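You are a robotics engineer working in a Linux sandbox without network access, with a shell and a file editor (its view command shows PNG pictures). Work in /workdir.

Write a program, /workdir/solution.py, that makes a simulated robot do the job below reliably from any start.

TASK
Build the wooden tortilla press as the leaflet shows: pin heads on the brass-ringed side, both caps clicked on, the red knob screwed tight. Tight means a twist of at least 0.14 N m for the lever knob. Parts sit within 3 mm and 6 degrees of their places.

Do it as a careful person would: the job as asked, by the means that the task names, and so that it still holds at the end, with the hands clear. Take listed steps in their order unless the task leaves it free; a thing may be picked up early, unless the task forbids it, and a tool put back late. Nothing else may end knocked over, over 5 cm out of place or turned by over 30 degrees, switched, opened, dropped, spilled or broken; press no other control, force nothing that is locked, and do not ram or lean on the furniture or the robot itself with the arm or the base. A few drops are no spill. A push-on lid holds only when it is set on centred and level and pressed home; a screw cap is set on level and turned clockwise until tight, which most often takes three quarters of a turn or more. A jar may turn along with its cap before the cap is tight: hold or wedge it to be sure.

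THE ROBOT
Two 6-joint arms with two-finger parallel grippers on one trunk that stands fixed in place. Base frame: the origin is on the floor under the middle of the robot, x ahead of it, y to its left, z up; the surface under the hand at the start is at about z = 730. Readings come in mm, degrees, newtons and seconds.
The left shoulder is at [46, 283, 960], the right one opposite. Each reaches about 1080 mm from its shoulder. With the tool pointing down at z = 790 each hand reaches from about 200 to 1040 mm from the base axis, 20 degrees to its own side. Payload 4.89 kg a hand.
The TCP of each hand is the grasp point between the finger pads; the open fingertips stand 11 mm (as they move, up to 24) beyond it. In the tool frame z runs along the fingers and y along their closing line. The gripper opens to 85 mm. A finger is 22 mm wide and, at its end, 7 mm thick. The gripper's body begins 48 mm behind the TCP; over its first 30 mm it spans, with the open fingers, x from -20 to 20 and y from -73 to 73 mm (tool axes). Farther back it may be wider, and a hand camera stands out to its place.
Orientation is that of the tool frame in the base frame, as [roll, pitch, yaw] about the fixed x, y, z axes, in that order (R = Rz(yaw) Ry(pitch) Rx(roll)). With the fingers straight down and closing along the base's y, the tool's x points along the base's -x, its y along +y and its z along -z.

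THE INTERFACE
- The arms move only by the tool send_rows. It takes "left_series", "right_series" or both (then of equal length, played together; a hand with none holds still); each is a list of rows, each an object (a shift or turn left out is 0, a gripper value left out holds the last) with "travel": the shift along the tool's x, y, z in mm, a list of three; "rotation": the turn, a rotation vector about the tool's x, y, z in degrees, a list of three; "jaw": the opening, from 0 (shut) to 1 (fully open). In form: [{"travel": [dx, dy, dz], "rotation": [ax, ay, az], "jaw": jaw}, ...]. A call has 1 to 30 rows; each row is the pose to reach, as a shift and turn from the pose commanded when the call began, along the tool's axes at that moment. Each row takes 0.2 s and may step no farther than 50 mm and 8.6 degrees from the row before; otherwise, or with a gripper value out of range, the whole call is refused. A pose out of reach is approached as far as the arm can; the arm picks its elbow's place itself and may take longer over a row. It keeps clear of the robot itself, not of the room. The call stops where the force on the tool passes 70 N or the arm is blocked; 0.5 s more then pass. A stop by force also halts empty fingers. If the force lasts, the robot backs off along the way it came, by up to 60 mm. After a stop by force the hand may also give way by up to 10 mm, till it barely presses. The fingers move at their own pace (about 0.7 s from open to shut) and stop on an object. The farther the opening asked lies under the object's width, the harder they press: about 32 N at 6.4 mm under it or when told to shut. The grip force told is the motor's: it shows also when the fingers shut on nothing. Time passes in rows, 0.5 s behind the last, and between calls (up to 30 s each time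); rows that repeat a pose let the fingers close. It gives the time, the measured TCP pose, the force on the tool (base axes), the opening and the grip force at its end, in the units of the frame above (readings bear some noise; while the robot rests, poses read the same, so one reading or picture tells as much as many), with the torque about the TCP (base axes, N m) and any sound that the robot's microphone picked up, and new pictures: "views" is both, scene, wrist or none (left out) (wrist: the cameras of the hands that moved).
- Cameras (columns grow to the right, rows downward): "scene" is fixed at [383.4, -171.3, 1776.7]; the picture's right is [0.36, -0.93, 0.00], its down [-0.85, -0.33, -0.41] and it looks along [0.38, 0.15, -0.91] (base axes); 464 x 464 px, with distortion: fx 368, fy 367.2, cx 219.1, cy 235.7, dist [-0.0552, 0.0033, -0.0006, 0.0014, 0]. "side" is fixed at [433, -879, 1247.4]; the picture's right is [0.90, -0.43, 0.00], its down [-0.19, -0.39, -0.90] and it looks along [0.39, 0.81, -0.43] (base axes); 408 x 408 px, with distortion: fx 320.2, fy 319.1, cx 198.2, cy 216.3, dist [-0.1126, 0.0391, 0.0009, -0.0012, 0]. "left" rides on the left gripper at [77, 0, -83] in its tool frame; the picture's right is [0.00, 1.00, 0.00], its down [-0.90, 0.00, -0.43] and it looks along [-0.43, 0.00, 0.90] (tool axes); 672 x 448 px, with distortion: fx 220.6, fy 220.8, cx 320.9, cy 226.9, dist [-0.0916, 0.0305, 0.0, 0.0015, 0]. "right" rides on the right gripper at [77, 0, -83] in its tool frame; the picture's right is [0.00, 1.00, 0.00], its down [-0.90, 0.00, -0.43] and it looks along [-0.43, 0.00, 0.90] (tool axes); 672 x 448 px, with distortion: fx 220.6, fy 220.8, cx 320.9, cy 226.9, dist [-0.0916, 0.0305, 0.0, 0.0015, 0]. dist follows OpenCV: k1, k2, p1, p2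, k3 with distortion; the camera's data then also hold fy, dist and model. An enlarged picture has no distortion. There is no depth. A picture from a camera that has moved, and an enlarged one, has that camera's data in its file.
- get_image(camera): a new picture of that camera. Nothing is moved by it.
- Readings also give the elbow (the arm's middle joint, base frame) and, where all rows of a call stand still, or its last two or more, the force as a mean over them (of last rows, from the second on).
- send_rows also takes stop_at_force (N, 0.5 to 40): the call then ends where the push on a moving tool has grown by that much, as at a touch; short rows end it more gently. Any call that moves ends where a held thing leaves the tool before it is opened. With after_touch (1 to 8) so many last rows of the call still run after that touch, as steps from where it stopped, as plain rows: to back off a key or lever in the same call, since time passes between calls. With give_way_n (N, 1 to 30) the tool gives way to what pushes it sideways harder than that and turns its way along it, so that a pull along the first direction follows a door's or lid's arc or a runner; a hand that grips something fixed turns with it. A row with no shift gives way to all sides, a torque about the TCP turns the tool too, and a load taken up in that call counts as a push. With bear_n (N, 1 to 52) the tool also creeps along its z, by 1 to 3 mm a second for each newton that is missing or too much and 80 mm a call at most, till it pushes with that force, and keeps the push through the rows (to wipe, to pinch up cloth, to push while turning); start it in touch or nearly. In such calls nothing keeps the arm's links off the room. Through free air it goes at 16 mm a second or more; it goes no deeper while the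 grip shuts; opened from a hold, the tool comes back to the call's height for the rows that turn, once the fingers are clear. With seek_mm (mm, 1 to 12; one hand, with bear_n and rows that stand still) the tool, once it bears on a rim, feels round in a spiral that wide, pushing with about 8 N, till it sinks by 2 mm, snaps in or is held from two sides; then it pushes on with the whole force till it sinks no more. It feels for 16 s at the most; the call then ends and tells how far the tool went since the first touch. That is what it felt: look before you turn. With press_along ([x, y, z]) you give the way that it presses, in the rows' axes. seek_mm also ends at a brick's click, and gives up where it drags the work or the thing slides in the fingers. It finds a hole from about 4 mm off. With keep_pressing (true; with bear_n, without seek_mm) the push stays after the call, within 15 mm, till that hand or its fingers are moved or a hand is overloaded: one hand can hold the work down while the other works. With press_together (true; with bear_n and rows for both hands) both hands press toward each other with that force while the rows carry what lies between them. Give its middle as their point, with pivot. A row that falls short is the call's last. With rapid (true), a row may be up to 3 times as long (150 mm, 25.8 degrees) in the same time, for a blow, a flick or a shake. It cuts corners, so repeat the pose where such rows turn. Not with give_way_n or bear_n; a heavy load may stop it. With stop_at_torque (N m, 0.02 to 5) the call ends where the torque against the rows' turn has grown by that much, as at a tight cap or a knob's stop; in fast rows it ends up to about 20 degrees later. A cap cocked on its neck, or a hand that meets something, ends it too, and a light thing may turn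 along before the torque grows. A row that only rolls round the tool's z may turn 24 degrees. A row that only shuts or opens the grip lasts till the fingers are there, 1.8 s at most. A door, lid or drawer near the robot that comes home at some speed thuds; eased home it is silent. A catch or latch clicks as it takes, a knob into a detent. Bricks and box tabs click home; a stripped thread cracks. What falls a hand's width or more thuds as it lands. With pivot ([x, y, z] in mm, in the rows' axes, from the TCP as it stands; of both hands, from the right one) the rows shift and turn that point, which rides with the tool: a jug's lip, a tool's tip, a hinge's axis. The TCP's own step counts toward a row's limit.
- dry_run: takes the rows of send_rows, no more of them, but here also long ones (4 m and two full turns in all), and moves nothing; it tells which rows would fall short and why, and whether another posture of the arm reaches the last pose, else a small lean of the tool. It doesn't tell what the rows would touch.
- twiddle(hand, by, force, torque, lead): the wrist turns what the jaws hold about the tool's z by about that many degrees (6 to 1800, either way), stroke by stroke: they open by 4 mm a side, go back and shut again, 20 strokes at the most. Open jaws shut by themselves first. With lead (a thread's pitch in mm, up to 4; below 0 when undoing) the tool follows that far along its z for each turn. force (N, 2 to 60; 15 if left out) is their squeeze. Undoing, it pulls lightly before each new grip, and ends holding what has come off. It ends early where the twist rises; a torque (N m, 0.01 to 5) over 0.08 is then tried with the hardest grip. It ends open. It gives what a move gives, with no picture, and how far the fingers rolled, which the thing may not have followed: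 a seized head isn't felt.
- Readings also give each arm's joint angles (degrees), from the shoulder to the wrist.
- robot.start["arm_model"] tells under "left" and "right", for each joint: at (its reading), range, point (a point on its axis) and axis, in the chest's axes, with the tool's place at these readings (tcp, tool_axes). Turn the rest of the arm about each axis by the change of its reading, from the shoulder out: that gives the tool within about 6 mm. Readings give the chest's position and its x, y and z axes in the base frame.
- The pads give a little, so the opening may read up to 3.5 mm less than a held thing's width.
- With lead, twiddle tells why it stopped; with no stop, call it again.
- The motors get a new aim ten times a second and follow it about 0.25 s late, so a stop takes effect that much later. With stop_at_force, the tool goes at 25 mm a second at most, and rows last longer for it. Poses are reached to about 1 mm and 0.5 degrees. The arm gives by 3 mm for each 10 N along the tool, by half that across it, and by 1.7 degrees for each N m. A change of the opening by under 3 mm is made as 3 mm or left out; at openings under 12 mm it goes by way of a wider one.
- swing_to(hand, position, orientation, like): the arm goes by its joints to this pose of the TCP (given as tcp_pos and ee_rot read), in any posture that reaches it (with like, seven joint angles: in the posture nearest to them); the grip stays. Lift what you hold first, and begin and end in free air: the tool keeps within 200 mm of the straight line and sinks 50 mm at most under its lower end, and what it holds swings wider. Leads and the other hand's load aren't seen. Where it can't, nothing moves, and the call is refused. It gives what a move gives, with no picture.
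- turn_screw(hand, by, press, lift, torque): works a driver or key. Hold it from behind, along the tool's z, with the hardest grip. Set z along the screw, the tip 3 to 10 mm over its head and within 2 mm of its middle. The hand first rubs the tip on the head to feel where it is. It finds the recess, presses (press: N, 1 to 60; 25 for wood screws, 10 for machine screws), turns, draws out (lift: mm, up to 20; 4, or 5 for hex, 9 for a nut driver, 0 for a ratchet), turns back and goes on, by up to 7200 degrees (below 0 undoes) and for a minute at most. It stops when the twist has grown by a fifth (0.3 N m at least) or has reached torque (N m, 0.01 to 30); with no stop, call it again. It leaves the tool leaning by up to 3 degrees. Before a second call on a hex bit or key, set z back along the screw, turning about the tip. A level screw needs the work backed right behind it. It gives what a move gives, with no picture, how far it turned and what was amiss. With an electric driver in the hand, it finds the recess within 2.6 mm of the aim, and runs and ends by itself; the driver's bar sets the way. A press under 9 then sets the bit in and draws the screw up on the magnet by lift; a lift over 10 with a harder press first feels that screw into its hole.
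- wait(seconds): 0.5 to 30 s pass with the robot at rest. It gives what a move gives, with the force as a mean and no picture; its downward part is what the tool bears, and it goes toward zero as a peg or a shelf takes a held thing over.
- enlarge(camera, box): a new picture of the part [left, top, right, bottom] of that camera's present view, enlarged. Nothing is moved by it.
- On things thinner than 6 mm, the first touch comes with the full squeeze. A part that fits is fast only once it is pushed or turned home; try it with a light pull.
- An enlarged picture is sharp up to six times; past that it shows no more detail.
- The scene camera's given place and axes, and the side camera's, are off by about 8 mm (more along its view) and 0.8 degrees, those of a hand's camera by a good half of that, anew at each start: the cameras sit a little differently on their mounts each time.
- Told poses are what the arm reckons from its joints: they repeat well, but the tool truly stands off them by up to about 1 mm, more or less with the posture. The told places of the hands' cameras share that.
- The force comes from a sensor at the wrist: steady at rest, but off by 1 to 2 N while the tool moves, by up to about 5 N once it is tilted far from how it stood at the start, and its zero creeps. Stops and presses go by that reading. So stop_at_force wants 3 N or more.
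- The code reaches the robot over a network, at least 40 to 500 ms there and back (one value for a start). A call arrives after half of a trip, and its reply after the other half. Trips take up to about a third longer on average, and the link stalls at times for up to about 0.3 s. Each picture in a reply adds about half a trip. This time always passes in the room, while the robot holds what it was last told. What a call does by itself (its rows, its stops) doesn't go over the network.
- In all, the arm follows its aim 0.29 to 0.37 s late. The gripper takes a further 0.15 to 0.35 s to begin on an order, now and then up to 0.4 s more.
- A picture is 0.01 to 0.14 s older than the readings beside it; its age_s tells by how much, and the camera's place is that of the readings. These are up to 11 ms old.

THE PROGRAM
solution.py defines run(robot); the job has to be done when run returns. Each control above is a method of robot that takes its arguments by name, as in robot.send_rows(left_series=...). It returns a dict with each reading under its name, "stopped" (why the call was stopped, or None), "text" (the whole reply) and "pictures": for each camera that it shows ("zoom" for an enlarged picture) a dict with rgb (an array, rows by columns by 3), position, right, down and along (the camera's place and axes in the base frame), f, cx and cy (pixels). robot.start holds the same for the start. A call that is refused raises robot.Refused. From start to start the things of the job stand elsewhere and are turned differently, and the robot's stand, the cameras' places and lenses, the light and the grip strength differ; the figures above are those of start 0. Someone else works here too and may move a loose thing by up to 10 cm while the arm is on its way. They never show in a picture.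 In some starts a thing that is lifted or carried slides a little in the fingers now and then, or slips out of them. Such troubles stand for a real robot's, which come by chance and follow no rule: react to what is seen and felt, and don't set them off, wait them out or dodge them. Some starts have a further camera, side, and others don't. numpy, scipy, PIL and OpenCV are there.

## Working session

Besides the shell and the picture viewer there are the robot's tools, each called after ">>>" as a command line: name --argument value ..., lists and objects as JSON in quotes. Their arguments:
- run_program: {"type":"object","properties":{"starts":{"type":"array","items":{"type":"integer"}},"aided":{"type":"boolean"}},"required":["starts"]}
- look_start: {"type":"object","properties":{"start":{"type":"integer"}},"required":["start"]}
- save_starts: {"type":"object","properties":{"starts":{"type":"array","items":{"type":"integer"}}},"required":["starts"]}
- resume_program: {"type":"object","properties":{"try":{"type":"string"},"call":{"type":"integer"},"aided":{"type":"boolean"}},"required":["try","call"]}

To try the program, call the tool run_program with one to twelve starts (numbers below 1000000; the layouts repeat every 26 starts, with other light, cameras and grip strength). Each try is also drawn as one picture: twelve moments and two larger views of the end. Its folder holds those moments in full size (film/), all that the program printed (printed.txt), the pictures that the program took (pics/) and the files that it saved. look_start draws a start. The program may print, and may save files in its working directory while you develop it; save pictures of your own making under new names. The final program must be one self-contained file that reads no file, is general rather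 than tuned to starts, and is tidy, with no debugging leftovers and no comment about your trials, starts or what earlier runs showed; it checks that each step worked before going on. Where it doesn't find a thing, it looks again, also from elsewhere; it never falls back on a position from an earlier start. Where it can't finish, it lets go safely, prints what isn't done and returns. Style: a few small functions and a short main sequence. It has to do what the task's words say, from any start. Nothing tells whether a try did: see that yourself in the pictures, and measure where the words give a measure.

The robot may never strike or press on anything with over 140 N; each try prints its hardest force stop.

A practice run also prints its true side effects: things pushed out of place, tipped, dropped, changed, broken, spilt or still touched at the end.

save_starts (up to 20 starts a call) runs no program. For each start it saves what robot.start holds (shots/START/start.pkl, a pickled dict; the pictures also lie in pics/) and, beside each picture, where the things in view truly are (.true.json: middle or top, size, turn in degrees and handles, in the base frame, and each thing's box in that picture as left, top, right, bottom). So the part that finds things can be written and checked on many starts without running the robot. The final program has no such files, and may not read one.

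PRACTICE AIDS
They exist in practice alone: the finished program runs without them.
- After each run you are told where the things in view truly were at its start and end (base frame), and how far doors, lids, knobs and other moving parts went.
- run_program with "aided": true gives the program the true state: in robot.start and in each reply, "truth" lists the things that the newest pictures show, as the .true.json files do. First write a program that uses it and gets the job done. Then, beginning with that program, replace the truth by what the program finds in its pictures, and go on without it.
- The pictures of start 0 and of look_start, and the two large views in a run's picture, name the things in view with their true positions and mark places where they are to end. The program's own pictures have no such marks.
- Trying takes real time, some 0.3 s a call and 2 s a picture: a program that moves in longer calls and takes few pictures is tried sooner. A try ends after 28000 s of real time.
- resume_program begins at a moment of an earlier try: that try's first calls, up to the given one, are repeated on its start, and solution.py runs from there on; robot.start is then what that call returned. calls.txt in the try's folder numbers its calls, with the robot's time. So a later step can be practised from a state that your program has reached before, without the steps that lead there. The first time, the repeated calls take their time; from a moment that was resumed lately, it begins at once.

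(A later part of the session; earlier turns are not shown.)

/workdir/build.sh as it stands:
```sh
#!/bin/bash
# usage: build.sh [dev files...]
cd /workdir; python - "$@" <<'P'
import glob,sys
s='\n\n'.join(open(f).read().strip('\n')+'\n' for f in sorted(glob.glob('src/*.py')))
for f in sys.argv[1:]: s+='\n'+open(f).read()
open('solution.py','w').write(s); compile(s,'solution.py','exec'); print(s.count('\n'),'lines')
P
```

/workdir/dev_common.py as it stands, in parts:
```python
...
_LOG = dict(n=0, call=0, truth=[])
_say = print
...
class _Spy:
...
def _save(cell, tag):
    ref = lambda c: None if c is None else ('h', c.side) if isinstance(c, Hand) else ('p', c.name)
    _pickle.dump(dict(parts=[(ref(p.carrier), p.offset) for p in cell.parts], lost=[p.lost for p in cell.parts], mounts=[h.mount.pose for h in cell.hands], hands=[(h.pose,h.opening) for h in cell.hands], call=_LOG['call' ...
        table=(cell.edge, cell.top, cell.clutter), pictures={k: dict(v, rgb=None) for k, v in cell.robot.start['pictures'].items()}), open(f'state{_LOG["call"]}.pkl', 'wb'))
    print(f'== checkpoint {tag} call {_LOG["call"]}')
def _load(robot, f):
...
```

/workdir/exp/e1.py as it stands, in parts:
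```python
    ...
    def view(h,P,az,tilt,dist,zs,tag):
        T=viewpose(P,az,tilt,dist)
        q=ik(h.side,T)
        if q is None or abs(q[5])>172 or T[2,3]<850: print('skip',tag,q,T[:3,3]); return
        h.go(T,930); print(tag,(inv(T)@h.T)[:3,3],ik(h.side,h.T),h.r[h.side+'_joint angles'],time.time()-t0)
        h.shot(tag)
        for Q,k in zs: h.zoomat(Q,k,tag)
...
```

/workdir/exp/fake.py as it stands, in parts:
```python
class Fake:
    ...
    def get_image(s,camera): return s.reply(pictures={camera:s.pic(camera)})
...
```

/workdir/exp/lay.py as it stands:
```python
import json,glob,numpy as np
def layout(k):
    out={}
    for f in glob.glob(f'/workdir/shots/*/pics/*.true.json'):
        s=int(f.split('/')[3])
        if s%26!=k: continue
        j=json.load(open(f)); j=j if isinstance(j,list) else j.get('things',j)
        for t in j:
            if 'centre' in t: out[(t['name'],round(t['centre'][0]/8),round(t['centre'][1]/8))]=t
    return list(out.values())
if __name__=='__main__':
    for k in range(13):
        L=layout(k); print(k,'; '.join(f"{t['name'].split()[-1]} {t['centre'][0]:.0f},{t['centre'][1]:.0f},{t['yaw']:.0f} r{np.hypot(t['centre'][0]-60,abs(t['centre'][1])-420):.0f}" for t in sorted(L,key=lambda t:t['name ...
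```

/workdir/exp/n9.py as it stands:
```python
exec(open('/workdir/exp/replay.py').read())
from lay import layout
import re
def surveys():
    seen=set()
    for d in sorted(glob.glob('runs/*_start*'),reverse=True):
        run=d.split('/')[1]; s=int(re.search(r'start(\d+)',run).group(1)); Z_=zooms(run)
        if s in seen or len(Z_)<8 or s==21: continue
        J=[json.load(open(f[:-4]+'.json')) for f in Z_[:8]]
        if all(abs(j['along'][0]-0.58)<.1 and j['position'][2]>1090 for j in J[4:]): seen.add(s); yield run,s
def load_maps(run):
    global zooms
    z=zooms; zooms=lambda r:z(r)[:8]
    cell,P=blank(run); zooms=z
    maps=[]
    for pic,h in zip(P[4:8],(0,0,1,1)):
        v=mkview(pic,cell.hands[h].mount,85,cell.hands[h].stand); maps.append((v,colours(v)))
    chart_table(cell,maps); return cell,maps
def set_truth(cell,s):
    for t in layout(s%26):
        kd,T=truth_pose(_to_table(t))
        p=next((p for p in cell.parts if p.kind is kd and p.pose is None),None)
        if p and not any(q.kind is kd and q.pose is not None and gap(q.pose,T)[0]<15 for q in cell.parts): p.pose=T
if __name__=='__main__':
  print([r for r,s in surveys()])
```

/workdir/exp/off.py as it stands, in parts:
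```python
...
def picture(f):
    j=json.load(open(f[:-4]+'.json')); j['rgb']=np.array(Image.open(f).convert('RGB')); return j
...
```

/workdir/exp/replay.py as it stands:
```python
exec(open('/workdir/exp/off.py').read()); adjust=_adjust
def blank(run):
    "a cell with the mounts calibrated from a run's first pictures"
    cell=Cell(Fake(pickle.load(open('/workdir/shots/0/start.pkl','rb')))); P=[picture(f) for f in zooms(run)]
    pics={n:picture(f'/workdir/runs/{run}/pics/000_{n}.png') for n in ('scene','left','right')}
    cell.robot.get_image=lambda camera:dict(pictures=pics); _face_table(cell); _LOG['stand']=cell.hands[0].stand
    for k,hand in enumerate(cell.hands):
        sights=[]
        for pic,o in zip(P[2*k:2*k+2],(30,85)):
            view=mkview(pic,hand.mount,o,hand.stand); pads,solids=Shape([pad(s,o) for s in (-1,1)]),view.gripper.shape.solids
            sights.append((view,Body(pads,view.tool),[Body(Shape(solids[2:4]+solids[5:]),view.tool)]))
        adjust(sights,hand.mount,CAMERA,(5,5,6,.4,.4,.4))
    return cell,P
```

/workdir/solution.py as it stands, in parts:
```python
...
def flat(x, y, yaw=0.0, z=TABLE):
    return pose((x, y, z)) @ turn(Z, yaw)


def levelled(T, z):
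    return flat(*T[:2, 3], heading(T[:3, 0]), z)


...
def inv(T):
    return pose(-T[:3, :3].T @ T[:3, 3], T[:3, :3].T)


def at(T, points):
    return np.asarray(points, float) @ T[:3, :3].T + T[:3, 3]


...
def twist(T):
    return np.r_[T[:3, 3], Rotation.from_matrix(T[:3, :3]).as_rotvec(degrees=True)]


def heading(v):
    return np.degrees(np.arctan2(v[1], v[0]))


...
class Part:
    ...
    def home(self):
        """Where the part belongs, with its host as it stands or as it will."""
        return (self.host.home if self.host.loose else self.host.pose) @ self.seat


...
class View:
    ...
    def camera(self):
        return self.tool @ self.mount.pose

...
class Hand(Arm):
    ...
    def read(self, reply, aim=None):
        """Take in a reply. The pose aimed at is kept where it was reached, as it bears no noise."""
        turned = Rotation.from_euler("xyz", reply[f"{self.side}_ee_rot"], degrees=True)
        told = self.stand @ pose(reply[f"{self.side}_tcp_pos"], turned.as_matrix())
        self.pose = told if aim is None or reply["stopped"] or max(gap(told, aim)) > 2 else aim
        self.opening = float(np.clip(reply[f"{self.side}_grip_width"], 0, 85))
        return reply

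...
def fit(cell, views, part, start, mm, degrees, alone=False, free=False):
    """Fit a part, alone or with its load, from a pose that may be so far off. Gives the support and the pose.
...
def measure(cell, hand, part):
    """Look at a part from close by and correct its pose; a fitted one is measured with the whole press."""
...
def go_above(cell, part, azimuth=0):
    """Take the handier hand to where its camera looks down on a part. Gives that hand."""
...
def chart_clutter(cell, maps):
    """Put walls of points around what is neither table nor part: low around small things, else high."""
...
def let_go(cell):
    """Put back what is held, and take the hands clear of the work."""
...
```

```bash
cd /workdir && cat > exp/n23.py <<'E'
import os
__name__='x'; exec(open('/workdir/exp/n9.py').read())
run='043_start325'
cell,maps=load_maps(run); set_truth(cell,325); chart_clutter(cell,maps)
base=cell.base; S=cell.hands[0].stand
base.pose=S@flat(815,-208,102.3)
for p in cell.parts[1:]: p.carrier=p.host; p.offset=p.seat
os.chdir('v'); _LOG['call']=325; cell.robot.start['pictures']={n:picture(f'/workdir/runs/{run}/pics/000_{n}.png') for n in ('left','right')}; _save(cell,'x')
E
python exp/n23.py 2>&1 | tail -5; ls -la v/state325.pkl
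cat > exp/m8.py <<'E'
def run(robot):
    robot=_Spy(robot); cell=_load(robot,'/workdir/v/state325.pkl'); _LOG['call']=0
    base,lid,pin,cap,block,lever,pin2,cap2,knob=cell.parts
    seen={}
    for az in (0,60,-60,120,-120,180):
        try:
            hand=go_above(cell,base,az); view=measure(cell,hand,base)
        except Trouble as t:
            _say(az,t); break
        for part in (base,lid,lever):
            fit(cell,[view],part,part.pose if part is base else levelled(part.pose,part.home[2,3]),2,1,alone=True)
        _say(az,hand.side,'cam',at(inv(base.pose),view.camera[:3,3]).round(),'base yaw',round(heading((inv(hand.stand)@base.pose)[:3,0]),2),'lever',twist(inv(lever.home)@lever.pose)[[0,1,5]],'knob',twist(inv(lever.home@knob.seat)@knob.pose)[:3])
    let_go(cell)
    for t in robot.robot.get_image(camera='scene').get('truth',[]):
        if 'press' in t['name'] or 'pin' in t['name'] or 'knob' in t['name']: _say({k:v for k,v in t.items() if k!='box'})
E
cp solution.py v/solution_v7.py; ./build.sh dev_common.py exp/m8.py
```

```text
== checkpoint x call 325
-rw-r--r-- 1 agent agent 289226 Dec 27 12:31 v/state325.pkl
1770 lines
```

>>> resume_program --try "043_start325" --call 486 --aided true

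```text
start 325: the program ran to its end; ended at 1485 s after 30 calls; force stops 0; side effects: none; picture: runs/044_start325/film.png
truly, at the start (base frame, mm): press base middle [874.0, -210.0, 790.0], turned 68.0 degrees; press lid middle [943.0, 130.0, 759.0], turned 82.0 degrees; pressure block middle [780.0, -20.0, 737.0], turned 29.0 degrees; press lever middle [896.0, -529.0, 749.0], turned -102.0 degrees; hinge pin middle [715.0, 160.0, 737.0], turned -3.0 degrees; hinge pin middle [790.0, 108.0, 737.0], turned 17.0 degrees; lever knob middle [686.0, -95.0, 745.0], turned -52.0 degrees; pin cap middle [1000.0, -363.0, 738.0], turned 145.0 degrees; pin cap middle [814.0, -404.0, 738.0], turned 133.0 degrees
truly, at the end (base frame, mm): press base middle [815.0, -208.0, 790.0], turned 103.0 degrees; press lid middle [796.0, -212.0, 787.0], turned 103.0 degrees; pressure block middle [814.0, -208.0, 813.0], turned 102.0 degrees; press lever middle [798.0, -211.0, 839.0], turned 102.0 degrees; hinge pin middle [713.0, -233.0, 792.0], turned -167.0 degrees; hinge pin middle [917.0, -187.0, 833.0], turned -167.0 degrees; lever knob middle [684.0, -235.0, 862.0], turned 133.0 degrees; pin cap middle [907.0, -145.0, 833.0], turned -167.0 degrees; pin cap middle [703.0, -191.0, 792.0], turned -167.0 degrees; domino box middle [450.0, -780.0, 775.0], turned 4.0 degrees
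0 right cam [ 21. 115. 332.] base yaw 102.5 lever [-0.09 -0.21 -0.16] knob [ 0.27 -0.2   0.16]
60 right cam [-89.  78. 329.] base yaw 102.61 lever [ 0.89  0.42 -0.44] knob [1.9  0.41 0.38]
-60 right cam [110.  40. 331.] base yaw 102.67 lever [-0.19  0.79 -0.45] knob [0.84 0.79 0.33]
120 right cam [-111.  -38.  330.] base yaw 102.73 lever [ 0.73  1.17 -0.42] knob [1.67 1.16 0.51]
-120 right cam [ 88. -78. 331.] base yaw 102.47 lever [-0.32  0.98 -0.4 ] knob [0.61 0.97 0.37]
180 right cam [ -22. -116.  331.] base yaw 102.74 lever [ 0.06  1.53 -0.44] knob [1.08 1.52 0.17]
{'name': 'press base', 'centre': [815.0, -208.0, 790.0], 'size': [160.0, 250.0, 121.0], 'yaw': 103.0, 'tilt': 0, 'foot_top_z': [730.0, 851.0]}
{'name': 'press lid', 'centre': [796.0, -212.0, 787.0], 'size': [160.0, 198.0, 59.0], 'yaw': 103.0, 'tilt': 0, 'foot_top_z': [758.0, 817.0]}
{'name': 'pressure block', 'centre': [814.0, -208.0, 813.0], 'size': [30.0, 72.0, 14.0], 'yaw': 102.0, 'tilt': 0, 'foot_top_z': [806.0, 820.0]}
{'name': 'press lever', 'centre': [798.0, -211.0, 839.0], 'size': [30.0, 268.0, 38.0], 'yaw': 102.0, 'tilt': 0, 'foot_top_z': [820.0, 858.0]}
{'name': 'hinge pin', 'centre': [713.0, -233.0, 792.0], 'size': [18.0, 18.0, 91.0], 'yaw': -167.0, 'tilt': 90, 'foot_top_z': [781.0, 803.0]}
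{'name': 'hinge pin', 'centre': [917.0, -187.0, 833.0], 'size': [18.0, 18.0, 91.0], 'yaw': -167.0, 'tilt': 90, 'foot_top_z': [820.0, 845.0]}
{'name': 'lever knob', 'centre': [684.0, -235.0, 862.0], 'size': [34.0, 34.0, 31.0], 'yaw': 133.0, 'tilt': 0, 'foot_top_z': [846.0, 877.0]}
{'name': 'pin cap', 'centre': [907.0, -145.0, 833.0], 'size': [18.0, 18.0, 17.0], 'yaw': -167.0, 'tilt': 90, 'foot_top_z': [820.0, 845.0]}
{'name': 'pin cap', 'centre': [703.0, -191.0, 792.0], 'size': [18.0, 18.0, 17.0], 'yaw': -167.0, 'tilt': 90, 'foot_top_z': [780.0, 805.0]}
```

```bash
cd /workdir && ./build.sh && cmp solution.py runs/043_start325/solution.py && cmp solution.py v/solution_v7.py && echo "identical to the tested program"; grep -cE "_LOG|pickle|open\(|truth" solution.py
```

```text
1665 lines
identical to the tested program
0
```

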